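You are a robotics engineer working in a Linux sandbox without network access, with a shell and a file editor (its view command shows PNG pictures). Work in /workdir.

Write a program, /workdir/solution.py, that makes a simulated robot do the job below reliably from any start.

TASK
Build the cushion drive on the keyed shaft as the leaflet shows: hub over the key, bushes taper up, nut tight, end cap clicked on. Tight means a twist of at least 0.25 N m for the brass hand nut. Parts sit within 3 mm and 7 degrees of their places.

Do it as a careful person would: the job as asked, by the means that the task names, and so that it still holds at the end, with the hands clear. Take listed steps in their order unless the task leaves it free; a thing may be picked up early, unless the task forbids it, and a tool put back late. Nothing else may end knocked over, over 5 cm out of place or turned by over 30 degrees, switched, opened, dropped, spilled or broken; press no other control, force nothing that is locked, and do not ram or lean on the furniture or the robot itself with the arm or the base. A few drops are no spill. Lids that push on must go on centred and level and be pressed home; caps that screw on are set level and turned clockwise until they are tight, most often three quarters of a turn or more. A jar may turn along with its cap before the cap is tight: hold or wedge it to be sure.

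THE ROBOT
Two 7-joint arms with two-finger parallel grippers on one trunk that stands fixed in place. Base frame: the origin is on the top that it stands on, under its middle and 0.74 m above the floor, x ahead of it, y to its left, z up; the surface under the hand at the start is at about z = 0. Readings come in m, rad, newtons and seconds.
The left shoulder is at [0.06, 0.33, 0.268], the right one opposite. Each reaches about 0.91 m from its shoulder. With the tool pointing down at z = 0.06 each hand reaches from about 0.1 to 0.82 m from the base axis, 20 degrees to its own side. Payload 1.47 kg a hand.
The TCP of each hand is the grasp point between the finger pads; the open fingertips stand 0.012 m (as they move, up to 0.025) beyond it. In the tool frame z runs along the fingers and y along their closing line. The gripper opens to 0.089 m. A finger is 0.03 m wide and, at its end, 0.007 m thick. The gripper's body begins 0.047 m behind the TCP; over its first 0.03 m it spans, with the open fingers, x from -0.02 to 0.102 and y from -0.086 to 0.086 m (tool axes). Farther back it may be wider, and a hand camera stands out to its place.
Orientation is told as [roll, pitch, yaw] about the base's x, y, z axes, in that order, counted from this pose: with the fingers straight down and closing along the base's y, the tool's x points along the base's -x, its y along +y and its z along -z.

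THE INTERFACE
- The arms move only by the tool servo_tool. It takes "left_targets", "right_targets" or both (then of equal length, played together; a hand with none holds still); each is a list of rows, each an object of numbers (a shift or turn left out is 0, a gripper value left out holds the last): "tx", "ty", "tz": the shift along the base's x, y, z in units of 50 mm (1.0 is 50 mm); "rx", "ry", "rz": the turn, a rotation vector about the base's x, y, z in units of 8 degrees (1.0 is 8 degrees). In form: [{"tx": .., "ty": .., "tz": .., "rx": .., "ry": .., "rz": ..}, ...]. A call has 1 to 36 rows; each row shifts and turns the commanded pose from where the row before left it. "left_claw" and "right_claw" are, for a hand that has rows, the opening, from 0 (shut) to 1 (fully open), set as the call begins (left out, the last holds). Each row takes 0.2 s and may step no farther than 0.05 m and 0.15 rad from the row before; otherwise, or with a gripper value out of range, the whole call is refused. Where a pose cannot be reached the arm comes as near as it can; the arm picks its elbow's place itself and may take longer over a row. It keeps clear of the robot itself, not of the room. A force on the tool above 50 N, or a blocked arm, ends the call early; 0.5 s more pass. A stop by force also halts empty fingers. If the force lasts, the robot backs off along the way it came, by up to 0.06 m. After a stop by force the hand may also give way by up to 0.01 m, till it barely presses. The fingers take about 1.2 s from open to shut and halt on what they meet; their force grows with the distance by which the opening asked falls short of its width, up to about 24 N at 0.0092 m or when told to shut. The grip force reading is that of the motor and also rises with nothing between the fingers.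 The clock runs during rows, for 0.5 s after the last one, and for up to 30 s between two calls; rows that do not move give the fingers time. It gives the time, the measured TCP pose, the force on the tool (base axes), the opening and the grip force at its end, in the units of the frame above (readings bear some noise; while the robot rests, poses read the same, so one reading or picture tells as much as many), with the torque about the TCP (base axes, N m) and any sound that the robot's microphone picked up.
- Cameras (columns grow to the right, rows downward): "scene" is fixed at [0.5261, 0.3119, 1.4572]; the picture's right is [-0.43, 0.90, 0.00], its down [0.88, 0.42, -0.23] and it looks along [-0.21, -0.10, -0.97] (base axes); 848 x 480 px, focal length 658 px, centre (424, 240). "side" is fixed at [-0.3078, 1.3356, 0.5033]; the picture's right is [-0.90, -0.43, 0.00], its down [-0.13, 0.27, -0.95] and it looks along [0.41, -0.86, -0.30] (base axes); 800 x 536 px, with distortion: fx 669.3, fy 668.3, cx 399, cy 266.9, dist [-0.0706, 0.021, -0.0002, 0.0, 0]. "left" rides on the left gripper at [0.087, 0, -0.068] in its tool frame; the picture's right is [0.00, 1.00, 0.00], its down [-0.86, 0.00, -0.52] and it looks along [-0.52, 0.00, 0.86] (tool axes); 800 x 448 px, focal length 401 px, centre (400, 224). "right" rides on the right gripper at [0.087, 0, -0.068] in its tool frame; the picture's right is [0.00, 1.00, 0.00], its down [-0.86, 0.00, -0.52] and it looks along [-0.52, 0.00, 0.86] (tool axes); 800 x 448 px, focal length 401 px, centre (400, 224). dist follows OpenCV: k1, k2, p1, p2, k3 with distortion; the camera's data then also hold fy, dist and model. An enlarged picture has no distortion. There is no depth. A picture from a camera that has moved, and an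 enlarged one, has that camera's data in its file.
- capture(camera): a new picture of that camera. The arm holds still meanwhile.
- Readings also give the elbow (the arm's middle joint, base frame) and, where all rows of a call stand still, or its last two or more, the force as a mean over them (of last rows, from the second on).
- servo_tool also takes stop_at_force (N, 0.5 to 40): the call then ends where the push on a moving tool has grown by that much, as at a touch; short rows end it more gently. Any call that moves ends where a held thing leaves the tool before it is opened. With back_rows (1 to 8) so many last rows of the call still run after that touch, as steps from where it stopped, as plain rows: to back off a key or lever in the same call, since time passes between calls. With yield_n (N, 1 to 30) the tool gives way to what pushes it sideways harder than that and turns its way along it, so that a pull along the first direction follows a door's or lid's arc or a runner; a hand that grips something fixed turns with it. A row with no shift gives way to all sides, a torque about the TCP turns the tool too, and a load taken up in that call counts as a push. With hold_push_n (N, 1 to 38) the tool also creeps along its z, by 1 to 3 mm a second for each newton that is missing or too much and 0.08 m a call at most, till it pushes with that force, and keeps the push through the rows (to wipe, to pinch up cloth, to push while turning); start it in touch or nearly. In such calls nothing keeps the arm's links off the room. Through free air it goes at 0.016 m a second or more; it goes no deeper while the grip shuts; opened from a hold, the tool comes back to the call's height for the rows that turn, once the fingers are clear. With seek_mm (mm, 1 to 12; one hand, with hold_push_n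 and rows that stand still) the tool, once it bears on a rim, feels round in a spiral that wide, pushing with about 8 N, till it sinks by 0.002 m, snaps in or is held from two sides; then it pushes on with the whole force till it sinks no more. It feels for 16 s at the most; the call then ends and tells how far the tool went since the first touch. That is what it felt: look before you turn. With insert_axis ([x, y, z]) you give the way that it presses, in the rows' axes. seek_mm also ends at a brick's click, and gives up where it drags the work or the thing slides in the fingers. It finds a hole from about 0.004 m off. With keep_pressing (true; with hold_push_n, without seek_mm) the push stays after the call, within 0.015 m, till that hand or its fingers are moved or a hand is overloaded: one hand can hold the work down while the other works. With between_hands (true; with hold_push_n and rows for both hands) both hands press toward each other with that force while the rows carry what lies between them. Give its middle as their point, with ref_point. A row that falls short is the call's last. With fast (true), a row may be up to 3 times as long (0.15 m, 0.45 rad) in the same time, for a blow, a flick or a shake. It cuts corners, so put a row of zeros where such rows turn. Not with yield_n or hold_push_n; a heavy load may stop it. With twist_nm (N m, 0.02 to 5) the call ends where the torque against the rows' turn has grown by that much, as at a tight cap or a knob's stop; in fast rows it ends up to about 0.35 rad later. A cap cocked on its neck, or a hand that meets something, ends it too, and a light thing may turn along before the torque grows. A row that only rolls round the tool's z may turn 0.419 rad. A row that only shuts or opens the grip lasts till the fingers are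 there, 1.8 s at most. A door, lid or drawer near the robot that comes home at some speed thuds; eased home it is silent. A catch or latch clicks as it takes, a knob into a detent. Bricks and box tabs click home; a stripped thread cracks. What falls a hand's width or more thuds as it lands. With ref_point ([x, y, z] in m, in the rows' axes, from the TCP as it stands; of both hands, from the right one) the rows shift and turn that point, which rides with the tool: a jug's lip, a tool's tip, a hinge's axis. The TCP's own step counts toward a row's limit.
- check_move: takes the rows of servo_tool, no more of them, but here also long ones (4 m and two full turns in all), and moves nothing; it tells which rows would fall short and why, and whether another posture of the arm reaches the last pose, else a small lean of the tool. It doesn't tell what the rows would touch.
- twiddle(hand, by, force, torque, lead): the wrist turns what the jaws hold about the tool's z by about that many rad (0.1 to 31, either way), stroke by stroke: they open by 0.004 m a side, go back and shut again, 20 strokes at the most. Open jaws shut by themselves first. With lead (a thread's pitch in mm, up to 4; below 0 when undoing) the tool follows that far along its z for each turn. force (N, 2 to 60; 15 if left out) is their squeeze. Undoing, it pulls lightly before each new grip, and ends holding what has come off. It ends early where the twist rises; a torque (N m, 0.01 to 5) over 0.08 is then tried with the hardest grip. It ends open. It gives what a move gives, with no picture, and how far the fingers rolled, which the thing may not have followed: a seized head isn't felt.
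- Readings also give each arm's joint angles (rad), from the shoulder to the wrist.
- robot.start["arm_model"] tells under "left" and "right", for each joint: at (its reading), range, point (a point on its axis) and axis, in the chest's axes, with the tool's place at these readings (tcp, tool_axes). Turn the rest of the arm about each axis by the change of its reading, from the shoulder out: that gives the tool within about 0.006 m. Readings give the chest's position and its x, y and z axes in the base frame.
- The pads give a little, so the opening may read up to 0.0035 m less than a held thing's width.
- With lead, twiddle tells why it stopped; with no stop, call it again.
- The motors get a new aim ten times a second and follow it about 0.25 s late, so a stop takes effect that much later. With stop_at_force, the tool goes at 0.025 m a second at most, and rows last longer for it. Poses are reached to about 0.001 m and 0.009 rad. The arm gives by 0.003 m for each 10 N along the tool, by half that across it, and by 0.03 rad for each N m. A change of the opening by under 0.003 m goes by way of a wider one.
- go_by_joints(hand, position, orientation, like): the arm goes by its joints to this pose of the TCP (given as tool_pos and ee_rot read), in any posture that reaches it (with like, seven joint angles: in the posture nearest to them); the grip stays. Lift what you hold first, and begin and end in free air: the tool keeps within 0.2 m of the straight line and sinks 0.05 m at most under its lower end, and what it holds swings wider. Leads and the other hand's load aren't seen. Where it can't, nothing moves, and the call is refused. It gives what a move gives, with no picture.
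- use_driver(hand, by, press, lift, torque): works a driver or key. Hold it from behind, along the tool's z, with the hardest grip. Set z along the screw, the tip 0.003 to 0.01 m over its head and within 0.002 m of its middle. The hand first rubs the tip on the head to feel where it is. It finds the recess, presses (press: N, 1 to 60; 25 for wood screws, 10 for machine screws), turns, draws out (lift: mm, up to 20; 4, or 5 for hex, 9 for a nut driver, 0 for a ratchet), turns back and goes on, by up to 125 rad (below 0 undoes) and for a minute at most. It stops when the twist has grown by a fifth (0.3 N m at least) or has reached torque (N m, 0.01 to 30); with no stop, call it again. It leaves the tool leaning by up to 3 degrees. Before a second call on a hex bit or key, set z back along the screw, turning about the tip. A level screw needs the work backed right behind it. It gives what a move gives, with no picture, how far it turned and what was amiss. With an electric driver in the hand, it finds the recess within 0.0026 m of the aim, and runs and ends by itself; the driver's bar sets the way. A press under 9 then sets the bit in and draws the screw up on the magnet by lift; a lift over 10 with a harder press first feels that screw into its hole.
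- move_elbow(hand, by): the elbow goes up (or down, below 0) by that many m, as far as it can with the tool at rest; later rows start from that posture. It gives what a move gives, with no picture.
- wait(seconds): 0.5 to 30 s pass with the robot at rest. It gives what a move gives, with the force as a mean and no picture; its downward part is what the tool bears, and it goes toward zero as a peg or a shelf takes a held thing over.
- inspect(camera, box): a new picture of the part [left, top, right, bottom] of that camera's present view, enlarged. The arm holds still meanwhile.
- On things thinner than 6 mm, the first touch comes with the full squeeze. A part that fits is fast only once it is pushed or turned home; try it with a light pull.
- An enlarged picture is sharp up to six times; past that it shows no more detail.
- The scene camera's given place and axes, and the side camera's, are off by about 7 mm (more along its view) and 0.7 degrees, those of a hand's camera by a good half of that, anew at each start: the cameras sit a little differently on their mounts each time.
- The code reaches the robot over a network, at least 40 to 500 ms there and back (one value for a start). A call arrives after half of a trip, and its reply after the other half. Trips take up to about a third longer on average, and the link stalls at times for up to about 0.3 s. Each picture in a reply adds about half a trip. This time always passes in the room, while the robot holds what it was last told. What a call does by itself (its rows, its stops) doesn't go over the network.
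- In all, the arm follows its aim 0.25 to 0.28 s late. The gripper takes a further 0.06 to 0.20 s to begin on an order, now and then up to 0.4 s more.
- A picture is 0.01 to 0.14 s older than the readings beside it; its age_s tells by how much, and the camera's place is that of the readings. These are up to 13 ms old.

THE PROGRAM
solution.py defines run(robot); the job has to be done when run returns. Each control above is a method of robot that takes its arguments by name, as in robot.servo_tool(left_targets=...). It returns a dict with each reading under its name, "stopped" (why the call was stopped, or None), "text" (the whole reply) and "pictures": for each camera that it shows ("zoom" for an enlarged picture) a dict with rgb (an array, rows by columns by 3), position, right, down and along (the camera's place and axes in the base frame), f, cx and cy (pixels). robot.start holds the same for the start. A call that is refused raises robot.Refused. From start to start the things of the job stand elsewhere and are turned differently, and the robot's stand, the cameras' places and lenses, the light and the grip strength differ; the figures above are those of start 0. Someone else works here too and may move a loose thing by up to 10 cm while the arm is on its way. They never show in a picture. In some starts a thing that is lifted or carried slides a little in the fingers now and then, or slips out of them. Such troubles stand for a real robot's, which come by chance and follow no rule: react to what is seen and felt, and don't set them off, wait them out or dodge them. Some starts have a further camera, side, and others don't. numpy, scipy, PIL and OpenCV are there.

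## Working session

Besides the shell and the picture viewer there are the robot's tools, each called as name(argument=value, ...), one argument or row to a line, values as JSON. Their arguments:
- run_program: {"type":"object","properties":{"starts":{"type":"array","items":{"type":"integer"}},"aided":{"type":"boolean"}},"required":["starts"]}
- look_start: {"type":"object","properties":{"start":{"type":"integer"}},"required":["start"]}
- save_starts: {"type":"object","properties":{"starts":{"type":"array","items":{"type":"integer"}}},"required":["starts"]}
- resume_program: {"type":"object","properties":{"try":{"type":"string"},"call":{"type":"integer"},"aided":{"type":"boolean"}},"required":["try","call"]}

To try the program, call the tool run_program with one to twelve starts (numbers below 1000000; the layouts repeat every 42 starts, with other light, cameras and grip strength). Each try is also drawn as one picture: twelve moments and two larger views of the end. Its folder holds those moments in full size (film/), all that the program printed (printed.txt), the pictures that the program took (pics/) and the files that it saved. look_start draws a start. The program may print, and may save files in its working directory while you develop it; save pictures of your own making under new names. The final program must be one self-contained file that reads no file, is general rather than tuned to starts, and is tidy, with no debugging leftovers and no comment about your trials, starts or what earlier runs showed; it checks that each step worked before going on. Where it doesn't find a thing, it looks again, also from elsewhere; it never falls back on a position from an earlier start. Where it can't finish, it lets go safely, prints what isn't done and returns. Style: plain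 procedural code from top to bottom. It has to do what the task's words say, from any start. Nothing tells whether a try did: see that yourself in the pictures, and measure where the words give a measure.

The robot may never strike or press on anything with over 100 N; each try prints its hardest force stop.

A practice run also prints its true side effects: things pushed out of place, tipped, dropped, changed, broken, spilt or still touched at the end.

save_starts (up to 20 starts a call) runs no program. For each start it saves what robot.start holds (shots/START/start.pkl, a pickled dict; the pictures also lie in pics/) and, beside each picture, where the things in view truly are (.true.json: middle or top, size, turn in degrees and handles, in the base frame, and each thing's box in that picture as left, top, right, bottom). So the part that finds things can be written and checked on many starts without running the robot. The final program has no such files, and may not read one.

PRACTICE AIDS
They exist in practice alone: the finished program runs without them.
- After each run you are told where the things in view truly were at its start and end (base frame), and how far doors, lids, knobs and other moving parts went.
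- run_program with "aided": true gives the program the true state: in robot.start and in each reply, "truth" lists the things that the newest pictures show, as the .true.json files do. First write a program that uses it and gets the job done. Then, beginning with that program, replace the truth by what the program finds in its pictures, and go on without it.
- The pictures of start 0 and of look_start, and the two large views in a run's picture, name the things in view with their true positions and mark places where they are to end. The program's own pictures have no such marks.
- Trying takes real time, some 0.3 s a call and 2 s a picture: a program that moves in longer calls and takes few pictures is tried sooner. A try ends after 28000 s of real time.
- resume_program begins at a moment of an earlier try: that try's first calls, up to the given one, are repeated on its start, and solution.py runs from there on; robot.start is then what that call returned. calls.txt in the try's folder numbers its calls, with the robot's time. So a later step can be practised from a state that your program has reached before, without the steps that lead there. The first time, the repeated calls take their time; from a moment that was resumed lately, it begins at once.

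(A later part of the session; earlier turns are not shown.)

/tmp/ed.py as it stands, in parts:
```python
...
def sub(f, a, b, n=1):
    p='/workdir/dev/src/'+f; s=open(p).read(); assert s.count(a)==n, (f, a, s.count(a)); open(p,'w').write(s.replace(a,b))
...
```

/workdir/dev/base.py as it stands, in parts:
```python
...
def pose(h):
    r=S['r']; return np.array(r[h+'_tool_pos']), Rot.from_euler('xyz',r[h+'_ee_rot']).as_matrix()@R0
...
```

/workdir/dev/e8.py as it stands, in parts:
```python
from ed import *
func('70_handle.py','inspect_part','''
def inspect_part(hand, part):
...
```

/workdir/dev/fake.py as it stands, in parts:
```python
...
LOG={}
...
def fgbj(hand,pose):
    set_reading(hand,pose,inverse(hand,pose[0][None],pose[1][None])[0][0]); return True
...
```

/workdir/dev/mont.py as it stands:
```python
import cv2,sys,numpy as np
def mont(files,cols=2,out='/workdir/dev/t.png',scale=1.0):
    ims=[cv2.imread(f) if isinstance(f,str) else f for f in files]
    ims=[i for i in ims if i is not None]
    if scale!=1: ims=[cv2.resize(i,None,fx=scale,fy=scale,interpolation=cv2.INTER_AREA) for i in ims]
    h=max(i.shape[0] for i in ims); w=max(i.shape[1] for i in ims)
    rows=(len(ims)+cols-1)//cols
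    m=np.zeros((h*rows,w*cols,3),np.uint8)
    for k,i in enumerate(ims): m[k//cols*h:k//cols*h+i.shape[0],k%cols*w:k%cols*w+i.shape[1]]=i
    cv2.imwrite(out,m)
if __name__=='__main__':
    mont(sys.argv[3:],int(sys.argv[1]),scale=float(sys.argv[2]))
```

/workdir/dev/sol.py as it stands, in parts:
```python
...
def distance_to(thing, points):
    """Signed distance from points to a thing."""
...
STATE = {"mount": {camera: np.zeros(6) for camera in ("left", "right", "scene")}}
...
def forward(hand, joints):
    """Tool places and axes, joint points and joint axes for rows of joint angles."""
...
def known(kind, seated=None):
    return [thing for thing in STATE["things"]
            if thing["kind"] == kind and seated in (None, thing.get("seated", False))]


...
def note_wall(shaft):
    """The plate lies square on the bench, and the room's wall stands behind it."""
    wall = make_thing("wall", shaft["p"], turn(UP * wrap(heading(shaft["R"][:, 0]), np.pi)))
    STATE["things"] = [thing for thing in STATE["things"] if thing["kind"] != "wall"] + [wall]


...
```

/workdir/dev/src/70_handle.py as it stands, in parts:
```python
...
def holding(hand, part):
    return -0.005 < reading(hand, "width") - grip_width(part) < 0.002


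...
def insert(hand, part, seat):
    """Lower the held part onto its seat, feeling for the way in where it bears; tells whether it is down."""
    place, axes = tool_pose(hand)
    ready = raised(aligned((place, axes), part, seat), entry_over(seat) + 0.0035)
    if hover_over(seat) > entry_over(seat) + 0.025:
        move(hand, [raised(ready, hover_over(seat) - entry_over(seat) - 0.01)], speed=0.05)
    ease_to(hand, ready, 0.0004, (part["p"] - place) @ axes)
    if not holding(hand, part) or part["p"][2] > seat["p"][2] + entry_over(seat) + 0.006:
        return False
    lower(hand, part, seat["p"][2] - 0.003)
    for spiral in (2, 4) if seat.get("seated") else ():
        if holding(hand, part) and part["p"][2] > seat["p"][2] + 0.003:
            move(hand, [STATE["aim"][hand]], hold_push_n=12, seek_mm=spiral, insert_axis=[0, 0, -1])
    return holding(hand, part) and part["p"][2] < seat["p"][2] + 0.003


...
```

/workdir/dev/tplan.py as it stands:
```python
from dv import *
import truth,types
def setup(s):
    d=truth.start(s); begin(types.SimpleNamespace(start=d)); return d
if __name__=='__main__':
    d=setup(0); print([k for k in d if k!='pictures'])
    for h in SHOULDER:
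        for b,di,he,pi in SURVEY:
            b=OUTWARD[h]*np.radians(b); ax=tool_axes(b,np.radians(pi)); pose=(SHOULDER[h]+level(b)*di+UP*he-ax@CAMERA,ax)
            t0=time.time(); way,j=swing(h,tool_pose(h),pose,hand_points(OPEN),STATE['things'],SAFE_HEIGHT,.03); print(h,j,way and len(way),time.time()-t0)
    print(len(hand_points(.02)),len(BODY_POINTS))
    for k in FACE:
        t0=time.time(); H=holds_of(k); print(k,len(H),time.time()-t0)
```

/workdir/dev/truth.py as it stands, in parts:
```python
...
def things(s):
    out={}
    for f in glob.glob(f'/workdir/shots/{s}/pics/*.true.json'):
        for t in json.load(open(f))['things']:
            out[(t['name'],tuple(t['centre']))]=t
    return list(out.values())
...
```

```bash
cd /workdir/dev; cat ed.py tstate.py tmass.py tchain.py; cat hooks.py; cat p_flip.py p_inject.py
```

```text
import re
def sub(f, a, b, n=1):
    p='/workdir/dev/src/'+f; s=open(p).read(); assert s.count(a)==n, (f, a, s.count(a)); open(p,'w').write(s.replace(a,b))
def func(f, name, new):
    p='/workdir/dev/src/'+f; s=open(p).read()
    m=re.search(r'^def %s\(.*?(?=^\n\n\S|\Z)' % name, s, re.S|re.M); assert m, name
    rest=s[m.end():]
    open(p,'w').write(s[:m.start()]+(new.strip('\n')+'\n' if new else '')+(rest if new else rest.lstrip('\n')))
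from dv import *
import truth,types
def state(run,start,n):
    d=truth.start(int(start)%42); begin(types.SimpleNamespace(start=d))
    import os
    f=f'/workdir/runs/{run}_start{start}/s{int(n):04d}.pkl'
    st=pickle.load(open(f,'rb')) if os.path.exists(f) else pickle.load(open(f.replace('/s0','/v0'),'rb'))[4]
    STATE.update(st)
def plan_map(things,path='t.png',extra=()):
    im=np.full((700,1200,3),255,np.uint8)
    P=lambda p:(int(600-p[1]*800),int(650-p[0]*800))
    for t in list(things)+list(extra):
        pts=(EDGES[t['kind']][:,:3]@t['R'].T+t['p'])
        for p in pts: cv2.circle(im,P(p),1,(0,0,255) if any(t is e for e in extra) else (0,0,0))
    cv2.imwrite(path,im)
from fake import *
kinds=sys.argv[1].split(','); N=int(sys.argv[2]); rng=np.random.default_rng(int(sys.argv[3])); C=checkpoints(); keys=sorted(C); ok=0; T=[]
for i in range(N):
    kind=kinds[i%len(kinds)]
    while True:
        run,s,L=C[rng.choice(keys)]; ns=[n for n,k in L if k==kind]
        if ns: break
    n=rng.choice(ns); load_state(run,s,n)
    if not known(kind,False): continue
    part=sol.next_part(kind)
    for _ in range(100):
        d=level(rng.uniform(0,6.28))*rng.uniform(.05,.1); q={**part,'p':part['p']+d}; q['p'][2]=0 if tilt(part)<3 else q['p'][2]
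        pts=EDGES[kind][:,:3]@q['R'].T+q['p']
        if q['p'][0]>-.035 and all(distance_to(t,pts).min()>(.004 if t['kind']!='post' else -.023 if kind in('hub','pulley') else 0) for t in all_but(part)): break
    else: continue
    part.update(q); p0=part['p'].copy(); r=go(part)
    bad='FAIL' in r or LOG.get('ik') or LOG['gap'][0]<.0005 or LOG.get('noway') or LOG['n']>1
    ok+=not bad; T.append((LOG.get('over',0),LOG.get('len',0),LOG.get('tway',0)))
    if bad: print(kind,run,s,n,(p0*1000).round().tolist(),r,flush=True)
print('plain',ok,'of',len(T),np.mean(T,0),np.max(T,0))
from tstate import *
run,s,n,kind=sys.argv[1:5]; state(run,s,n)
def chain(part,depth=0):
    for _ in range(4):
        t0=time.time(); plan=choose_plan(part,[])
        print('  ',show(part)[:60],'->',plan and (plan['hand'],round(plan['cost'],2),'lean',round(np.degrees(np.arccos(-plan['pick'][1][2,2]))),'drive' if plan['seats'][0].get('seated') else [(tuple((x['p'][:2]*1000).round().astype(int).tolist()),round(tilt(x)),round(np.degrees(heading(x['R'][:,2])))) for x in plan['seats']][:3]),round(time.time()-t0,1))
        if not plan or plan['seats'][0].get('seated'): break
        part.update(landed(plan['seats'][0]))
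if len(sys.argv)==5: chain(known(kind,False)[0])
else:
  for kind in kind.split(','):
    part=known(kind,False)[0]; p0=dict(part)
    for t in resting_tilts(kind)[1:]:
        part.update(resting(kind,middle(p0),t,float(sys.argv[5]))); chain(part); print()
    part.update(p0)


# ---- dev hooks
import pickle as _pk, time as _tm
np.set_printoptions(precision=4, suppress=True, linewidth=170)
_call, _look, _move, _gbj = call, look, move, go_by_joints
DEV = {"n": 0, "log": None, "t0": _tm.time()}
def log(*a):
    if DEV["log"] is None: DEV["log"] = open("log.txt", "w")
    print(f"[{DEV['n']} {STATE['reading']['clock']:.0f}]", *a, file=DEV["log"], flush=True)
def snapshot():
    return {k: STATE[k] for k in STATE if k not in ("robot", "holds", "views", "reading")}
def call(name, **a):
    DEV["n"] += 1
    try: r = _call(name, **a)
    except STATE["robot"].Refused as e:
        DEV["n"] -= 1; log("REFUSED", name, e); raise
    DEV["reply"] = r
    if r.get("truth"): DEV["truth"] = r["truth"]
    if name == "check_move":
        if "every" not in r["text"]: log(r["text"])
        return r
    if name not in ("servo_tool", "go_by_joints", "capture", "inspect", "wait"): log(name, a, r["text"].split("clock")[0][-600:], r.get("stopped"))
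    odd = [(k, v) for k, v in r.items() if k not in STATE["robot"].start and k not in ("pictures", "text", "truth", "stopped") and "joints allow" not in k and "mean" not in k and "age" not in k and k != "taken"]
    if odd or r.get("stopped"): log("   ", name, "stopped:", (r.get("stopped") or "").split("; the commanded")[0], [o for o in odd if not o[0].startswith("stopped")])
    return r
def look(hand):
    v = _look(hand)
    p = dict(DEV["reply"]["pictures"][hand]); p["rgb"] = cv2.imencode(".png", p["rgb"])[1]
    _pk.dump((p, hand, v["tool"], v["width"], snapshot(), DEV["reply"].get("truth")), open(f"v{DEV['n']:04d}.pkl", "wb"))
    log("look", hand)
    return v
def _report(what, hand, goal, ok, extra=""):
    p, R = tool_pose(hand)
    log(what, hand, goal[0].round(3), "ok" if ok else "SHORT", "err", ((p - goal[0]) * 1000).round(1), (turn_between(goal[1], R) * 1000).round(), "F", reading(hand, "force"), "w", reading(hand, "width"), extra, ("Mz %.2f" % reading(hand, "moment")[2]) if STATE["step"] == "nut" else "")
def move(hand, poses, *a, **k):
    ok = _move(hand, poses, *a, **k); _report("move", hand, poses[-1], ok, k or ""); return ok
def go_by_joints(hand, way):
    ok = _gbj(hand, way); _report("gbj", hand, way[-1], ok); return ok
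def show(t):
    return t and f"{t['kind']} {(t['p']*1000).round(1)} tilt {np.degrees(np.arccos(np.clip(t['R'][2,2],-1,1))):.1f} hd {np.degrees(heading(t['R'][:,2])):.0f} yaw {np.degrees(heading(t['R'][:,0])):.1f} m {t.get('merit',0):.2f}"
def true_near(part):
    NAME = {'small steel hub':'hub','drive pin':'pin','red rubber bush':'bush','bronze bearing sleeve':'sleeve','blue pulley':'pulley','thick steel washer':'washer'}
    c = [x for x in DEV.get("truth", []) if NAME.get(x["name"], x["name"].split()[-1]) == part["kind"]]
    x = min(c, key=lambda x: np.linalg.norm(x["centre"] - middle(part)), default=None)
    return x and f"| true off {((x['centre'] - middle(part)) * 1000).round(1)} tilt {x['tilt']} yaw {x['yaw']}"
def spy(name, after):
    f = globals()[name]
    def g(*a, **k):
        t0 = _tm.time(); pre = [dict(x) if isinstance(x, dict) else x for x in a]; t0 = _tm.process_time()
        r = f(*a, **k); log(f"<{name} {_tm.process_time() - t0:.1f}s>", after(r, a, pre)); return r
    globals()[name] = g
def _held(r, a, pre):
    R = a[0]["tool"][1]
    return f"{r} shift(tool) {((middle(a[1]) - middle(pre[1])) @ R * 1000).round(2)} turn {np.degrees(turn_between(pre[1]['R'], a[1]['R']) @ R).round(1)} {show(a[1])} {true_near(a[1])}"
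_lean = lambda pose: round(np.degrees(np.arccos(-pose[1][2,2].clip(-1,1))))
spy("choose_plan", lambda r, a, pre: r and f"{a[0]['kind']} {r['hand']} cost {r['cost']:.2f} open {r['opening']:.3f} lean {_lean(r['pick'])} pick {r['pick'][0]} to {'drive' if r['seats'][0].get('seated') else show(r['seats'][0])}")
spy("plan_put", lambda r, a, pre: r and f"lean {_lean(r[1])} seat {r[0]['p']}")
spy("find_again", lambda r, a, pre: [show(t) for t in known(a[0], False)])
spy("check_seated", lambda r, a, pre: f"{any(t is a[1] for t in STATE['things']) and a[1]['seated']} {show(a[1])} {true_near(a[1])}")
spy("inspect_part", lambda r, a, pre: f"{r} {show(a[1])} moved {((a[1]['p'] - pre[1]['p']) * 1000).round(1)} {true_near(a[1])}")
spy("measure_held", _held)
spy("measure_seat", lambda r, a, pre: f"moved {((r['p'] - a[2]['p']) * 1000).round(2)}")
spy("insert", lambda r, a, pre: f"{r} off seat {((a[1]['p'] - a[2]['p']) * 1000).round(1)}")
spy("study_bench", lambda r, a, pre: "\n   ".join([str(STATE["mount"])] + [show(t) for t in STATE["things"][4:]]))
def checkpoint(tag=""):
    log("CHECKPOINT", tag); _pk.dump(snapshot(), open(f"s{DEV['n']:04d}.pkl", "wb"))
def restore(robot, blob, n):
    import base64, zlib
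    st = _pk.loads(zlib.decompress(base64.b64decode(blob)))
    r = robot.wait(seconds=0.5)
    model = robot.start.get("arm_model") or st.get("arm_model")
    robot.start.update({k: v for k, v in r.items() if k != "pictures"}, arm_model=model)
    st.pop("arm_model", None)
    begin(robot); STATE.update(st); DEV["n"] = n + 1
spy("sightings_on_things", lambda r, a, pre: [show(t) + str(t.get("seated")) for t in r])
spy("measure_height", lambda r, a, pre: f"{a[1]['kind']} {r * 1000:.1f}")
spy("measure_bushes", lambda r, a, pre: f"yaw {np.degrees(heading(seats_for('pulley')[0]['R'][:, 0])):.1f} m {[round(b['merit'], 2) for b in known('bush')]}")
spy("tighten_nut", lambda r, a, pre: r)
_transfer = transfer
def transfer(part, *a, **k):
    checkpoint(part["kind"]); return _transfer(part, *a, **k)
_run = run
def run(robot):
    _run(robot); print("snapped", STATE["snapped"], round(STATE["reading"]["clock"]), "s, real", round(_tm.time() - DEV["t0"]))
spy("note_wall", lambda r, a, pre: show(a[0]))
spy("try_twist", lambda r, a, pre: f"{r} M {reading(a[0], 'moment')}")
spy("draw_out", lambda r, a, pre: "NOTE " + show(a[0]))
RNG = np.random.default_rng()
_choose, _fit_all = choose_plan, fit_all
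def choose_plan(part, banned, aside=False):
    if DEV.get("force") is None: return _choose(part, banned, aside)
    part["endwise"] = False
    r = plan_transfer(part, DEV["force"](part), banned); log("NOTE forced", r and round(r["cost"], 2)); return r
def set_to(part, places):
    DEV["force"] = places
    if choose_plan(part, []): transfer(part, aside=True)
    DEV["force"] = None; part["attempts"] = 0
    return any(t is part for t in STATE["things"])
def forget(part):
    log("NOTE forget", show(part)); STATE["things"] = all_but(part); find_again(part["kind"], part["p"])
def flip(kind, steps):
    part = max(known(kind, False), key=lambda p: -abs(np.linalg.norm(p["p"] - SHOULDER[nearer_hand(p["p"])]) - .38) - tilt_of(p))
    for tilt in resting_tilts(kind)[1:1 + steps]:
        if not set_to(part, lambda p: resting_places(p, tilt)): return
    forget(part)
def wedge(kind):
    part = min(known(kind, False), key=lambda p: np.linalg.norm(p["p"] - known("shaft")[0]["p"]) + (tilt_of(p) > 2))
    shaft = known("shaft")[0]; options = []
    for out, half in ((shaft["R"][:, 0], .065), (-shaft["R"][:, 0], .065), (shaft["R"][:, 1], .075), (-shaft["R"][:, 1], .075)):
        for side in (-.04, 0, .04):
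            spot = shaft["p"] + out * (half + .06) + np.cross(UP, out) * side
            options.append((min(distance_to(t, spot + UP * .01) for t in all_but(part)) + RNG.random() * .01, spot, out))
    _, spot, out = max(options, key=lambda o: o[0]); tilt = resting_tilts(kind)[1]
    yaws = heading(out) + np.radians([90, -90, 70, -70, 110, -110])
    if not set_to(part, lambda p: [{**resting(kind, spot, tilt, y, DROP * (kind != "pin")), "drop": DROP * (kind != "pin")} for y in yaws]) or tilt_of(part) < 1: return
    hand = nearer_hand(spot); y = heading(out) + np.pi / 2; b = heading(spot - SHOULDER[hand]); axes = tool_axes(b + wrap(y - b, np.pi))
    start = spot + out * .03 + UP * (tip_reach(0) + .004)
    if travel(hand, raised((start, axes), .06), 0):
        move(hand, [(start, axes)], stop_at_force=5); move(hand, [(start - out * (.09 - .007 - RADIUS[kind] - .001), axes)], stop_at_force=3)
        move(hand, [(STATE["aim"][hand][0] + out * .004, axes)], speed=.02); move(hand, [raised(STATE["aim"][hand], .08)], speed=.1)
    part["p"] = part["p"] - out * .05; forget(part)
_end_holds = end_holds
def end_holds(part): return []
def fit_all(kind):
    if not DEV.get("did" + kind):
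        DEV["did" + kind] = True; STATE["step"] = kind
        if kind == "bush": flip(kind, 2)
        if kind in ("pin", "bush"): wedge(kind)
        if kind in ("nut", "cap"): flip(kind, 2 if RNG.random() < .7 else 1)
    _fit_all(kind)
RNG = np.random.default_rng()
INJECT = {"hub": .2, "pin": .2, "bush": .25, "sleeve": .4, "pulley": .3, "washer": .4, "spacer": .4, "nut": .4, "cap": .4}
_carry, _move2 = carry, move
def carry(hand, part, goal):
    if part.get("attempts") == 1 and not part.get("injected") and RNG.random() < INJECT[part["kind"]] * 0.85 ** DEV.get("drops", 0):
        DEV["drop"] = part
    part["injected"] = True
    r = _carry(hand, part, goal); DEV.pop("drop", None); return r
def move(hand, poses, *a, **k):
    part = DEV.pop("drop", None)
    if part is None: return _move2(hand, poses, *a, **k)
    DEV["drops"] = DEV.get("drops", 0) + 1
    n = max(len(poses) - int(RNG.integers(0, min(len(poses), 12))), 1)
    _move2(hand, poses[:n], *a, **k)
    log("NOTE inject", show(part), "of", n, len(poses))
    _move2(hand, poses[n:n + 3] or [STATE["aim"][hand]], speed=0.15, width=grip_width(part) + 0.012)
    _move2(hand, [STATE["aim"][hand]], width=0)
    return False
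```

```bash
cd /workdir/dev; cat fake.py tfind.py odd.py lg.sh; cat tfind_before.txt | head -60
```

```text
"""kinematic stand-in: runs transfer() offline"""
from tstate import *
import sol
LOG={}
def set_reading(hand,pose,j,width=None):
    before=tool_pose(hand); r=dict(STATE['reading'])
    r[hand+'_tool_pos']=pose[0]; r[hand+'_ee_rot']=Rotation.from_matrix(pose[1]@AT_ZERO).as_euler('xyz'); r[hand+'_joint angles']=j
    if width is not None: r[hand+'_width']=width
    STATE['reading']=r; STATE['aim'][hand]=pose
    if hand in STATE['held']: p=STATE['held'][hand]; p.update(carried(p,before,pose))
def fmove(hand,poses,speed=.2,width=None,**o):
    if width is not None:
        set_reading(hand,tool_pose(hand),reading(hand,'joint angles'),width if width>0 else grip_width(LOG['part']))
    for goal in poses:
        p,R=tool_pose(hand); spin=turn_between(R,goal[1]); n=int(max(np.linalg.norm(goal[0]-p)/.02,np.linalg.norm(spin)/.14))+1
        for f in np.arange(1,n+1)/n:
            pose=(p+(goal[0]-p)*f,turn(spin*f)@R)
            j,room=inverse(hand,pose[0][None],pose[1][None],reading(hand,'joint angles'))
            if room[0]<0: LOG['ik']=LOG.get('ik',0)+1
            set_reading(hand,pose,j[0])
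            part=STATE['held'].get(hand); pts=hand_points(reading(hand,'width'))
            others=[t for t in STATE['things'] if t is not LOG['part']]
            if part and speed==.15:
                pts=np.vstack([pts,(EDGES[part['kind']][::3,:3]@part['R'].T+part['p']-pose[0])@pose[1]])
                LOG['len']=LOG.get('len',0)+np.linalg.norm(goal[0]-p)/n
                if np.linalg.norm((middle(part)-known('shaft')[0]['p'])[:2])<.038: LOG['over']=LOG.get('over',0)+np.linalg.norm((goal[0]-p)[:2])/n
            g=clearance(pts,pose[0][None],pose[1][None],others)[0]
            if g<LOG.get('gap',(1,))[0]:
                w=pts@pose[1].T+pose[0]; LOG['gap']=(round(g,4),min(others,key=lambda t:distance_to(t,w).min())['kind'],speed)
            LOG.setdefault('path',[]).append(pose[0])
    return True
def fgbj(hand,pose):
    set_reading(hand,pose,inverse(hand,pose[0][None],pose[1][None])[0][0]); return True
def finsert(hand,part,seat):
    fmove(hand,[aligned(tool_pose(hand),part,seat)],.01); return True
_tr=sol.transfer
def ftransfer(part,aside=False):
    old=LOG.get('part'); LOG['part']=part; LOG['n']=LOG.get('n',0)+1; r=_tr(part,aside); LOG['part']=old; return r
_fw=sol.find_way
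def ffw(*a,**k):
    t=time.process_time(); r=_fw(*a,**k); LOG['tway']=max(LOG.get('tway',0),round(time.process_time()-t,1))
    if r is None and k['detours']: LOG['noway']=LOG.get('noway',0)+1
    return r
def flose(part): LOG['lost']=True
for k,v in dict(move=fmove,go_by_joints=fgbj,within_reach=lambda *a:True,inspect_part=lambda *a:True,look=lambda *a:None,measure_held=lambda *a:True,
    measure_seat=lambda v,h,s:s,insert=finsert,check_seated=lambda *a:None,transfer=ftransfer,find_way=ffw,lose=flose).items(): setattr(sol,k,v)
def load_state(run,s,n):
    state(run,s,n); STATE['holds']=HOLDS
    STATE['reading']=dict(STATE['reading'])
    for hand in SHOULDER:
        b=OUTWARD[hand]*np.pi/2; fgbj(hand,(SHOULDER[hand]+level(b)*.44+UP*.42,tool_axes(b))); STATE['parked'][hand]=True
    LOG.clear()
HOLDS={}
def go(part,tries=4):
    t=time.process_time()
    for _ in range(tries):
        n=LOG.get('moves',0); before=[t['p'].copy() for t in STATE['things']]
        sol.transfer(part)
        if part.get('seated') or all(np.allclose(a,t['p']) for a,t in zip(before,STATE['things'])): break
    return f"{'ok ' if part.get('seated') else 'FAIL'} t {time.process_time()-t:.0f} "+' '.join(f'{k} {round(v,3) if isinstance(v,float) else v}' for k,v in LOG.items() if k not in('part','path')).replace('np.float64','')
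def checkpoints(runs=('017','018','019','020','021')):
    out={}
    for r in runs:
        for d in glob.glob(f'/workdir/runs/{r}_start*'):
            s=d.split('start')[1]; L=[(int(l[1:].split()[0]),l.split()[-1]) for l in open(d+'/log.txt') if 'CHECKPOINT' in l] if glob.glob(d+'/log.txt') else []
            if len(L)>len(out.get(int(s)%42,(0,0,[]))[2]): out[int(s)%42]=(r,s,L)
    return out
if __name__=='__main__':
    for run,s,n in (('021','44',85),('021','63',79)):
        load_state(run,s,n); print(s,go(known('hub')[0]))
    print({k:(v[0],v[1],len(v[2])) for k,v in checkpoints().items()})
"""replay find_again on saved views"""
from tstate import *
import sol,re
def cases(runs):
    for r in runs:
        for d in sorted(glob.glob(f'/workdir/runs/{r}_start*')):
            if not glob.glob(d+'/log.txt'): continue
            looks=[]
            for l in open(d+'/log.txt'):
                m=re.match(r'\[(\d+) ',l)
                if not m: continue
                if '] look ' in l: looks.append(int(m[1]))
                elif '<find_again' in l: yield r,d.split('start')[1],looks,l; looks=[]
                elif '] <' in l and 'sightings_on' not in l or 'CHECKPOINT' in l: looks=[]
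class Out(Exception): pass
for r,s,looks,l in cases(sys.argv[1].split(',')):
    if not looks or len(sys.argv)>2 and s not in sys.argv[2:]: continue
    state(r,s,looks[0]); 
    STATE.update(pickle.load(open(f'/workdir/runs/{r}_start{s}/v{looks[0]:04d}.pkl','rb'))[4])
    V=[load(f'/workdir/runs/{r}_start{s}/v{n:04d}.pkl') for n in looks]; truthl=V[-1]['truth'] or []
    kinds=[k for k in COUNT if len(known(k))<COUNT[k]]
    if not kinds or not STATE['misses']: continue
    kind=kinds[0]; n0=len(STATE['things']); used=[0]
    def take(n):
        if used[0]>=len(V): raise Out
        used[0]+=n; return V[used[0]-n:used[0]]
    sol.look_at=lambda *a: take(3); sol.survey=lambda *a: take(7)
    t0=time.process_time()
    try: sol.find_again(kind,STATE['misses'][-1])
    except Out: pass
    new=STATE['things'][n0:]; off=''
    if new:
        c=[x for v in V for x in v['truth'] or [] if NAME.get(x['name'])==kind]
        if c: off=round(min(np.linalg.norm(x['centre']-middle(new[0])) for x in c)*1000,1)
    old=re.findall(r"'([^']*)'",l); old=re.sub(r' +',' ',old[-1]) if old else None
    print(r,s,looks[0],f'{used[0]}/{len(V)}',f'{time.process_time()-t0:.0f}s',re.sub(r' +',' ',str(new and show(new[0]))),new and new[0].get('seated'),'err',off,'| old m',old and old.split()[-1],flush=True)
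import sys,re,glob,collections
import numpy as np
run=sys.argv[1]; S=[a for a in sys.argv[2:] if a.isdigit()] or [d.split('start')[1] for d in sorted(glob.glob(f'/workdir/runs/{run}_start*'))]
for s in S:
    st=collections.defaultdict(list); kind=''; out=[]; seeks=collections.Counter()
    for l in open(f'/workdir/runs/{run}_start{s}/log.txt'):
        l=re.sub(r' +',' ',l.rstrip()).replace('[ ','[').replace(' ]',']'); l=re.sub(r'0000000\d*','',l)
        if 'CHECKPOINT' in l: kind=l.split()[-1]
        m=re.search(r' m ([\d.]+)',l); show=False
        for tag,lo in (('<inspect_part',.36),('<measure_held',.22),('<check_seated',.26)):
            if tag in l and m: show|=float(m[1])<lo
        t=re.search(r'true off \[([^\]]*)\]',l)
        if t and abs(np.array(t[1].split(),float)).max()>2.5: show=True
        t=re.search(r'cost ([\d.]+)',l)
        if t and (float(t[1])>5 or 'to drive' not in l): show=True
        if 'seek_mm' in l: seeks[kind]+=1; continue
        if 'first touch' in l or 'fingers rolled' in l and 'twiddle stopped' in l or 'torque grew' in l or 'twist_nm' in l or "'snap'" in l: continue
        if re.search(r'> False|> None|REFUSED|find_again|sightings|fall short|NOTE|heard',l): show=True
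        if 'stopped: ' in l and 'as much as was asked' not in l: show=True
        if 'SHORT' in l and 'stop_at_force' not in l: show=True
        if '-n' in sys.argv and re.search('twiddle|measure_height|tighten',l): show=True
        if show: out.append(kind+' '+re.sub(r' [\d.]+s>','>',l).replace('true off','tr').replace(' tilt',' t')[:170])
    print('==',s,'seeks',dict(seeks)); last=None
    for o in out:
        k=re.sub(r'\[\d+ \d+\]','',o)
        if k!=last: print('  ',o)
        last=k
#!/bin/bash
# lg.sh run start from to : log lines between call numbers
awk -v a=${3:-0} -v b=${4:-99999} '{if (match($0,/^\[[0-9]+/)) n=substr($0,2,RLENGTH-1)+0; if(n>=a&&n<=b) print}' /workdir/runs/$1_start$2/log.txt | sed -e 's/  */ /g' -e 's/\[ /[/g' -e 's/ \]/]/g' -e 's/0000000[0-9]*//g' -e 's/stop_at_force/saf/' | cut -c1-${W:-190}
021 43 81 3/3 3s hub [419.3 150.2 14.5] tilt 0.0 hd 152 yaw -102.1 m 0.57 None err 0.4 | old m 0.59
021 43 347 3/3 2s bush [513.7 47.2 11. ] tilt 90.0 hd 144 yaw 147.6 m 0.61 None err 0.5 | old m 0.61
021 43 424 3/3 1s sleeve [359.3 186.9 -0. ] tilt 0.0 hd -151 yaw -0.0 m 0.67 None err 0.4 | old m 0.67
021 43 528 3/3 26s spacer [339.8 0.5 57.2] tilt 0.2 hd 2 yaw 0.0 m 0.61 None err  | old m 0.53
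021 44 79 3/3 2s hub [67.8 43. -0. ] tilt 0.0 hd -126 yaw 113.5 m 0.68 None err 0.3 | old m 0.69
021 45 195 3/3 14s pin [357.4 281.8 10.3] tilt 97.0 hd 62 yaw -117.8 m 0.43 None err 0.8 | old m 0.43
021 45 397 3/3 8s bush [268. 162.2 49.8] tilt 101.6 hd -73 yaw 106.5 m 0.49 None err 0.8 | old m 0.46
021 49 100 3/3 38s hub [299.9 -50.5 27.7] tilt 0.0 hd -29 yaw -179.6 m 0.64 True err 0.5 | old m None
021 49 304 3/3 13s bush [312.5 -81. 38.4] tilt 10.4 hd 31 yaw -0.4 m 0.53 None err 0.7 | old m 0.53
021 49 354 3/3 16s bush [263. -72.2 61.3] tilt 15.9 hd -49 yaw 1.0 m 0.53 False err 2.4 | old m 0.53
021 63 73 3/3 1s hub [-29.7 184.3 -0. ] tilt 0.0 hd 152 yaw 33.9 m 0.71 None err 0.5 | old m 0.71
021 70 106 3/3 15s pin [347.3 171.5 15. ] tilt 0.4 hd 65 yaw 0.0 m 0.54 None err 0.8 | old m 0.54
021 70 270 3/3 3s bush [338.1 32.8 11. ] tilt 90.0 hd -166 yaw 15.0 m 0.61 None err 1.1 | old m 0.63
021 70 329 3/3 17s bush [285.2 21.6 39.5] tilt 0.0 hd 129 yaw 0.0 m 0.57 True err 1.1 | old m 0.63
021 70 373 3/3 18s bush [251.5 -42.8 59.2] tilt 13.9 hd -115 yaw -1.2 m 0.64 False err 1.3 | old m 0.64
021 77 82 3/3 38s hub [301. 50.5 27.7] tilt 0.0 hd 167 yaw -179.3 m 0.65 True err 1.1 | old m None
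021 77 150 3/20 2s pin [330.6 139.7 -0. ] tilt 0.0 hd 19 yaw -0.0 m 0.67 None err 1.0 | old m 0.32
021 77 328 3/3 17s bush [319.4 27.7 37.8] tilt 12.2 hd -167 yaw -0.4 m 0.63 None err 1.7 | old m 0.63
025 70 459 3/3 7s bush [336.6 10.7 11. ] tilt 90.0 hd -90 yaw 89.9 m 0.61 None err 0.9 | old m 0.62
026 43 538 3/3 25s spacer [334.1 10.9 57.8] tilt 19.6 hd -98 yaw -0.5 m 0.55 None err  | old m 0.55
027 90 607 3/3 1s cap [368.8 269.3 16.7] tilt 180.0 hd 117 yaw 180.0 m 0.80 None err  | old m 0.77
027 92 453 3/3 2s pulley [278.4 77.9 -0. ] tilt 0.0 hd 163 yaw 10.7 m 0.78 None err 0.7 | old m 0.78
027 92 549 3/3 1s nut [426.2 251.2 -0. ] tilt 0.0 hd 57 yaw -0.0 m 0.71 None err  | old m 0.70
027 93 82 3/3 2s hub [313.4 280.7 0. ] tilt 0.0 hd -135 yaw -48.8 m 0.71 None err 0.6 | old m 0.71
027 93 400 3/3 1s sleeve [477.8 297.4 0. ] tilt 0.0 hd 97 yaw -0.0 m 0.71 None err 0.4 | old m 0.71
027 97 171 3/3 8s pin [399.6 316.6 10.3] tilt 97.0 hd 76 yaw -103.9 m 0.45 None err 1.1 | old m 0.45
027 97 219 3/3 17s pin [339.2 116.5 10.3] tilt 97.0 hd 117 yaw -62.5 m 0.39 None err 3.7 | old m 0.39
027 97 241 6/20 35s pin [332.5 121.5 10.3] tilt 97.0 hd 109 yaw -71.0 m 0.42 None err 0.8 | old m 0.31
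027 97 309 6/20 33s pin [332.4 121.5 10.3] tilt 97.0 hd 109 yaw -70.9 m 0.39 None err 0.7 | old m 0.31
027 97 383 6/20 32s pin [332.4 121.4 10.3] tilt 97.0 hd 109 yaw -71.0 m 0.40 None err 0.7 | old m 0.22
027 97 454 3/2 11s pin [329.9 141.7 27. ] tilt 97.5 hd -150 yaw 30.0 m 0.34 None err 20.8 | old m 0.34
027 97 461 6/20 32s pin [332.5 121.4 10.3] tilt 97.0 hd 109 yaw -71.0 m 0.40 None err 0.7 | old m 0.21
027 97 535 6/17 24s pin [332.3 121.4 10.3] tilt 97.0 hd 109 yaw -71.0 m 0.40 None err 0.6 | old m 0.25
027 97 603 6/17 24s pin [332.6 121.5 10.3] tilt 97.0 hd 109 yaw -70.9 m 0.41 None err 0.9 | old m 0.26
027 97 694 6/20 14s pin [ 320.2 -609.4 35.5] tilt 180.0 hd -73 yaw 180.0 m 0.31 None err 671.7 | old m 0.25
027 97 762 13/20 23s pin [332.8 121.9 10.3] tilt 97.0 hd 109 yaw -70.7 m 0.40 None err 1.2 | old m 0.33
027 97 823 6/20 30s pin [332.5 121.6 10.3] tilt 97.0 hd 109 yaw -71.1 m 0.38 None err 0.9 | old m 0.26
027 97 898 20/20 24s pin [ 316.1 -579.5 10.3] tilt 97.0 hd -93 yaw 87.1 m 0.29 None err 659.4 | old m 0.33
027 97 959 6/20 30s pin [332.5 121.5 10.3] tilt 97.0 hd 109 yaw -71.0 m 0.39 None err 0.8 | old m 0.33
Traceback (most recent call last):
  File "/workdir/dev/tfind.py", line 18, in <module>
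    state(r,s,looks[0]);
    ~~~~~^^^^^^^^^^^^^^
  File "/workdir/dev/tstate.py", line 7, in state
    st=pickle.load(open(f,'rb')) if os.path.exists(f) else pickle.load(open(f.replace('/s0','/v0'),'rb'))[4]
                                                                       ~~~~^^^^^^^^^^^^^^^^^^^^^^^^^^^^^
FileNotFoundError: [Errno 2] No such file or directory: '/workdir/runs/027_start97/s1026.pkl'

real	10m7.550s
user	10m16.845s
sys	0m4.224s
```

```bash
cd /workdir/dev; python3 - <<'E'
from ed import *
sub('70_handle.py','''    return holding(hand, part) and part["p"][2] < seat["p"][2] + 0.003
''','''    off = part["p"] - seat["p"]
    return holding(hand, part) and off[2] < 0.003 and np.linalg.norm(off[:2]) < 0.006
''')
s=open('tstate.py').read()
s=s.replace("f.replace('/s0','/v0')","f[:-9]+'v'+f[-8:]").replace("    STATE.update(st)\n","    STATE.update(st); fix_wall()\ndef fix_wall():\n    if known('shaft') and not known('wall'): note_wall(known('shaft')[0])\n")
open('tstate.py','w').write(s)
s=open('tfind.py').read()
s=s.replace("'rb'))[4])\n    V=","'rb'))[4]); fix_wall()\n    V=")
open('tfind.py','w').write(s)
E
grep -h "<insert" /workdir/runs/02[0-8]_start*/log.txt | grep True | python3 -c "
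import sys,re,numpy as np
a=np.array([[float(x) for x in re.search(r'off seat \[([^\]]*)\]',l)[1].split()] for l in sys.stdin]); r=np.hypot(a[:,0],a[:,1]); print(len(a),np.sort(r)[-15:],np.sort(a[:,2])[:10])"
./build.sh; (timeout 1500 python3 tfind.py 021,025,026,027,028 > tfind_after.txt 2>&1 &) ; timeout 550 python3 tmass.py pin,bush,hub,pin,sleeve,pulley,pin,washer,spacer,nut,cap 33 5
```

```text
548 [ 2.0808652   2.10950231  2.18403297  2.19317122  2.19317122  2.2
  2.43515913  2.50798724  2.52982213  2.64007576  2.78567766  3.18904374
  3.71214224  4.00249922 11.28937554] [-9.  -5.1 -4.6 -4.5 -4.3 -4.1 -4.  -4.  -3.9 -3.8]Traceback (most recent call last):
  File "/workdir/dev/tmass.py", line 16, in <module>
    part.update(q); p0=part['p'].copy(); r=go(part)
                                           ~~^^^^^^
  File "/workdir/dev/fake.py", line 58, in go
    sol.transfer(part)
    ~~~~~~~~~~~~^^^^^^
  File "/workdir/dev/fake.py", line 38, in ftransfer
    old=LOG.get('part'); LOG['part']=part; LOG['n']=LOG.get('n',0)+1; r=_tr(part,aside); LOG['part']=old; return r
                                                                        ~~~^^^^^^^^^^^^
  File "/workdir/dev/sol.py", line 1743, in transfer
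    plan = approach(part, aside)
  File "/workdir/dev/sol.py", line 1556, in approach
    if travel(hand, backed(pick, 0.07), plan["opening"]):
       ~~~~~~^^^^^^^^^^^^^^^^^^^^^^^^^^^^^^^^^^^^^^^^^^^
  File "/workdir/dev/sol.py", line 1039, in travel
    if not (go_by_joints if straight else move)(hand, way):
           ~~~~~~~~~~~~~~~~~~~~~~~~~~~~~~~~~~~~^^^^^^^^^^^
  File "/workdir/dev/fake.py", line 33, in fgbj
    set_reading(hand,pose,inverse(hand,pose[0][None],pose[1][None])[0][0]); return True
                                       ~~~~~~~^^^^^^
TypeError: tuple indices must be integers or slices, not NoneType
```

```bash
cd /workdir/dev; grep -H "<insert" /workdir/runs/02[0-8]_start*/log.txt | grep True | grep -E -- "-(9|5|4)\.[0-9 ]*\]$" | head; python3 - <<'E'
s=open('fake.py').read()
s=s.replace("""def fgbj(hand,pose):
""","""def fgbj(hand,pose):
    if isinstance(pose,list): pose=pose[-1]
""")
s=s.replace("""            LOG.setdefault('path',[]).append(pose[0])
""","""            LOG.setdefault('path',[]).append(pose[0])
            P=forward(hand,j)[2][0]; L=np.vstack([np.linspace(P[3],P[4],10),np.linspace(P[5],P[6],6)[:4]])
            a=min([L[:,2].min()]+[distance_to(t,L).min() for t in others if t['kind'] not in('stand','post','pole')])
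            LOG['arm']=min(LOG.get('arm',1),float(a))
""")
open('fake.py','w').write(s)
s=open('tmass.py').read()
s=s.replace("or LOG['n']>1","or LOG['n']>1 or LOG.get('arm',1)<.06")
open('tmass.py','w').write(s)
E
timeout 560 python3 tmass.py pin,bush,hub,pin,sleeve,pulley,pin,washer,spacer,nut,cap 44 5
```

```text
/workdir/runs/027_start92/log.txt:[573 1069] <insert 0.0s> True off seat [ 0.4 -1.2 -9. ]
/workdir/runs/028_start100/log.txt:[1063 2304] <insert 0.0s> True off seat [-0.1  1.6 -4.5]
/workdir/runs/028_start101/log.txt:[1000 2419] <insert 0.0s> True off seat [-10.7   3.6  -5.1]
/workdir/runs/028_start102/log.txt:[924 1725] <insert 0.0s> True off seat [-0.3 -0.7 -4. ]
/workdir/runs/028_start102/log.txt:[1076 2096] <insert 0.0s> True off seat [ 1.3  1.1 -4.3]
/workdir/runs/028_start108/log.txt:[651 1361] <insert 0.0s> True off seat [-0.  -0.8 -4.1]
/workdir/runs/028_start109/log.txt:[685 1398] <insert 0.0s> True off seat [ 0.4  0.5 -4. ]
/workdir/runs/028_start136/log.txt:[1013 2304] <insert 0.0s> True off seat [-0.9 -3.9 -4.6]
pin 017 62 215 [438.0, 376.0, 0.0] ok  t 2 n 1 tway 0.6 gap ((0.0068), 'pin', 0.2) arm 0.075 len 0.493 ik 5
nut 017 53 580 [84.0, -155.0, 0.0] ok  t 9 n 2 tway 0.8 gap ((0.0063), 'pulley', 0.2) arm 0.075 len 0.377 over 0.056
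hub 021 44 85 [95.0, -7.0, 0.0] ok  t 5 n 2 tway 2.3 gap ((0.0025), 'post', 0.15) arm 0.075 noway 1 len 0.293 over 0.039
sleeve 017 62 371 [64.0, 602.0, 0.0] ok  t 3 n 1 tway 0.6 gap ((0.0025), 'pin', 0.2) arm 0.075 len 0.681 ik 6 over 0.044
plain 40 of 44 [0.0308 0.3606 0.725 ] [0.0562 0.7102 2.3   ]
```

```bash
cd /workdir/dev; cat truth.py tplan2.py | head -80; cat tfind_after.txt
```

```text
import json,glob,pickle
def things(s):
    out={}
    for f in glob.glob(f'/workdir/shots/{s}/pics/*.true.json'):
        for t in json.load(open(f))['things']:
            out[(t['name'],tuple(t['centre']))]=t
    return list(out.values())
def start(s): return pickle.load(open(f'/workdir/shots/{s}/start.pkl','rb'))
from dv import *
from tplan import setup
for s in map(int,sys.argv[1:]):
    setup(s); STATE['things'],STATE['mount']=pickle.load(open(f'/tmp/things{s}.pkl','rb'))
    for kind in ORDER:
        if not known(kind,False): continue
        part=known(kind,False)[0]; t0=time.time()
        r=plan_transfer(part,seats_for(kind),[],kind=='nut')
        print(s,show(part),'%.1fs'%(time.time()-t0),r and f"{r['hand']} cost {r['cost']:.2f} open {r['opening']:.3f} lean {np.degrees(np.arccos(-r['pick'][1][2,2].clip(-1,1))):.0f}/{np.degrees(np.arccos(-r['put'][1][2,2].clip(-1,1))):.0f} tipz {1000*(r['pick'][0][2]-tip_reach(grip_width(kind))):.1f}")
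        part.update(r['seat'] if r else seats_for(kind)[0],seated=True)
021 43 81 3/3 3s hub [419.4 150.1 14.5] tilt 0.0 hd 166 yaw -102.1 m 0.58 None err 0.5 | old m 0.59
021 43 347 3/3 2s bush [513.8 47.3 11. ] tilt 90.0 hd 144 yaw 81.1 m 0.65 None err 0.6 | old m 0.61
021 43 424 3/3 2s sleeve [359.4 187. 0. ] tilt 0.0 hd 134 yaw -0.0 m 0.72 None err 0.4 | old m 0.67
021 43 528 3/3 30s spacer [339.8 0.4 57. ] tilt 0.3 hd -178 yaw -0.0 m 0.67 None err  | old m 0.53
021 44 79 3/3 2s hub [67.8 42.9 0. ] tilt 0.0 hd -133 yaw 113.4 m 0.71 None err 0.3 | old m 0.69
021 45 195 3/3 3s pin [357.7 281.8 10.3] tilt 97.0 hd 63 yaw -117.3 m 0.53 None err 0.6 | old m 0.43
021 45 397 3/3 9s bush [267.7 161.3 48.6] tilt 96.1 hd -69 yaw 115.6 m 0.50 None err 1.6 | old m 0.46
021 49 100 3/3 44s hub [300. -50.4 27.7] tilt 0.0 hd -104 yaw -179.9 m 0.64 True err 0.4 | old m None
021 49 304 3/3 14s bush [312. -80.5 35.2] tilt 7.5 hd -39 yaw 0.3 m 0.48 None err 2.9 | old m 0.53
021 49 354 3/3 21s bush [262.7 -72.4 61.1] tilt 16.0 hd -48 yaw 1.1 m 0.54 False err 2.3 | old m 0.53
021 63 73 3/3 2s hub [-29.7 184.4 0. ] tilt 0.0 hd 47 yaw 33.9 m 0.72 None err 0.5 | old m 0.71
```

```bash
cd /workdir/dev; cat tplan.py | head -40; cat dv.py; python3 -c "
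import truth
for t in truth.things(34): print({k:t[k] for k in t if k not in ('box',)})" | cut -c1-260
```

```text
from dv import *
import truth,types
def setup(s):
    d=truth.start(s); begin(types.SimpleNamespace(start=d)); return d
if __name__=='__main__':
    d=setup(0); print([k for k in d if k!='pictures'])
    for h in SHOULDER:
        for b,di,he,pi in SURVEY:
            b=OUTWARD[h]*np.radians(b); ax=tool_axes(b,np.radians(pi)); pose=(SHOULDER[h]+level(b)*di+UP*he-ax@CAMERA,ax)
            t0=time.time(); way,j=swing(h,tool_pose(h),pose,hand_points(OPEN),STATE['things'],SAFE_HEIGHT,.03); print(h,j,way and len(way),time.time()-t0)
    print(len(hand_points(.02)),len(BODY_POINTS))
    for k in FACE:
        t0=time.time(); H=holds_of(k); print(k,len(H),time.time()-t0)
import sys; sys.path.insert(0,'/workdir/dev')
import pickle,numpy as np,cv2,time,glob
from sol import *
import sol
from mont import mont
np.set_printoptions(precision=4,suppress=True,linewidth=170)
def oldview(pic,r,h):
    return make_view(pic,h,(np.array(r[h+'_tool_pos']),Rotation.from_euler('xyz',r[h+'_ee_rot']).as_matrix()@np.diag([-1.,1,-1])),r[h+'_width'])
def draw(view,things,k=1,crop=None,blockers=()):
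    im=view['rgb'][:,:,::-1].copy(); o=np.zeros(2)
    if crop is not None:
        c=project(view,middle(things[0]) if things[0]['kind'] in HEIGHT else things[0]['p']); o=np.round(c-crop).astype(int)
        im=cv2.warpAffine(im,np.float32([[1,0,-o[0]],[0,1,-o[1]]]),(2*crop,2*crop))
    im=cv2.resize(im,None,fx=k,fy=k,interpolation=cv2.INTER_CUBIC)
    for t in things:
        _,px,_=visible_edges(view,t,blockers)
        for u in (px-o+.5)*k-.5: cv2.circle(im,tuple(np.round(u*8).astype(int).tolist()),6 if k>1 else 3,(0,255,0),-1,cv2.LINE_AA,3)
    return im
def load(f,state=False):
    p,h,tool,w,st,tr=pickle.load(open(f,'rb')); p['rgb']=cv2.imdecode(p['rgb'],1)
    if state: STATE.update(st)
    v=make_view(p,h,tool,w); v['truth']=tr; v['file']=f; return v
NAME={'small steel hub':'hub','drive pin':'pin','red rubber bush':'bush','bronze bearing sleeve':'sleeve','blue pulley':'pulley','thick steel washer':'washer'}
def tilt(t): return np.degrees(np.arccos(np.clip(t['R'][2,2],-1,1)))
def show(t):
    return t and f"{t['kind']} {(t['p']*1000).round(1)} tilt {tilt(t):.1f} hd {np.degrees(heading(t['R'][:,2])):.0f} yaw {np.degrees(heading(t['R'][:,0])):.1f} m {t.get('merit',0):.2f}"
{'name': 'small steel hub', 'centre': [0.115, 0.143, 0.023], 'size': [0.106, 0.106, 0.046], 'yaw': 31.0, 'tilt': 0, 'foot_top_z': [0.0, 0.047]}
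{'name': 'drive pin', 'centre': [0.517, 0.47, 0.018], 'size': [0.018, 0.018, 0.036], 'yaw': -177.0, 'tilt': 0, 'foot_top_z': [0.0, 0.036]}
{'name': 'red rubber bush', 'centre': [0.414, 0.094, 0.011], 'size': [0.022, 0.022, 0.021], 'yaw': 143.0, 'tilt': 0, 'foot_top_z': [0.0, 0.021]}
{'name': 'drive pin', 'centre': [0.258, 0.41, 0.018], 'size': [0.018, 0.018, 0.036], 'yaw': -118.0, 'tilt': 0, 'foot_top_z': [0.0, 0.036]}
{'name': 'red rubber bush', 'centre': [0.442, -0.053, 0.011], 'size': [0.022, 0.022, 0.021], 'yaw': 24.0, 'tilt': 0, 'foot_top_z': [0.0, 0.021]}
{'name': 'drive pin', 'centre': [0.241, 0.46, 0.018], 'size': [0.018, 0.018, 0.036], 'yaw': 135.0, 'tilt': 0, 'foot_top_z': [0.0, 0.036]}
{'name': 'red rubber bush', 'centre': [0.474, 0.132, 0.011], 'size': [0.022, 0.022, 0.021], 'yaw': 13.0, 'tilt': 0, 'foot_top_z': [0.0, 0.021]}
{'name': 'drive pin', 'centre': [0.237, 0.29, 0.018], 'size': [0.018, 0.018, 0.036], 'yaw': 133.0, 'tilt': 0, 'foot_top_z': [0.0, 0.036]}
{'name': 'red rubber bush', 'centre': [0.109, 0.031, 0.011], 'size': [0.022, 0.022, 0.021], 'yaw': -91.0, 'tilt': 0, 'foot_top_z': [0.0, 0.021]}
{'name': 'drive pin', 'centre': [0.475, 0.304, 0.018], 'size': [0.018, 0.018, 0.036], 'yaw': 52.0, 'tilt': 0, 'foot_top_z': [0.0, 0.036]}
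{'name': 'red rubber bush', 'centre': [0.519, 0.247, 0.011], 'size': [0.022, 0.022, 0.021], 'yaw': -22.0, 'tilt': 0, 'foot_top_z': [0.0, 0.021]}
{'name': 'drive pin', 'centre': [0.059, 0.259, 0.018], 'size': [0.018, 0.018, 0.036], 'yaw': -142.0, 'tilt': 0, 'foot_top_z': [0.0, 0.036]}
{'name': 'red rubber bush', 'centre': [0.407, 0.154, 0.011], 'size': [0.022, 0.022, 0.021], 'yaw': -44.0, 'tilt': 0, 'foot_top_z': [0.0, 0.021]}
{'name': 'bronze bearing sleeve', 'centre': [0.319, 0.325, 0.019], 'size': [0.052, 0.052, 0.038], 'yaw': -72.0, 'tilt': 0, 'foot_top_z': [0.0, 0.038]}
{'name': 'blue pulley', 'centre': [0.28, -0.053, 0.016], 'size': [0.132, 0.132, 0.032], 'yaw': -102.0, 'tilt': 0, 'foot_top_z': [0.0, 0.033]}
{'name': 'thick steel washer', 'centre': [0.35, -0.187, 0.004], 'size': [0.052, 0.052, 0.008], 'yaw': -174.0, 'tilt': 0, 'foot_top_z': [0.0, 0.008]}
```

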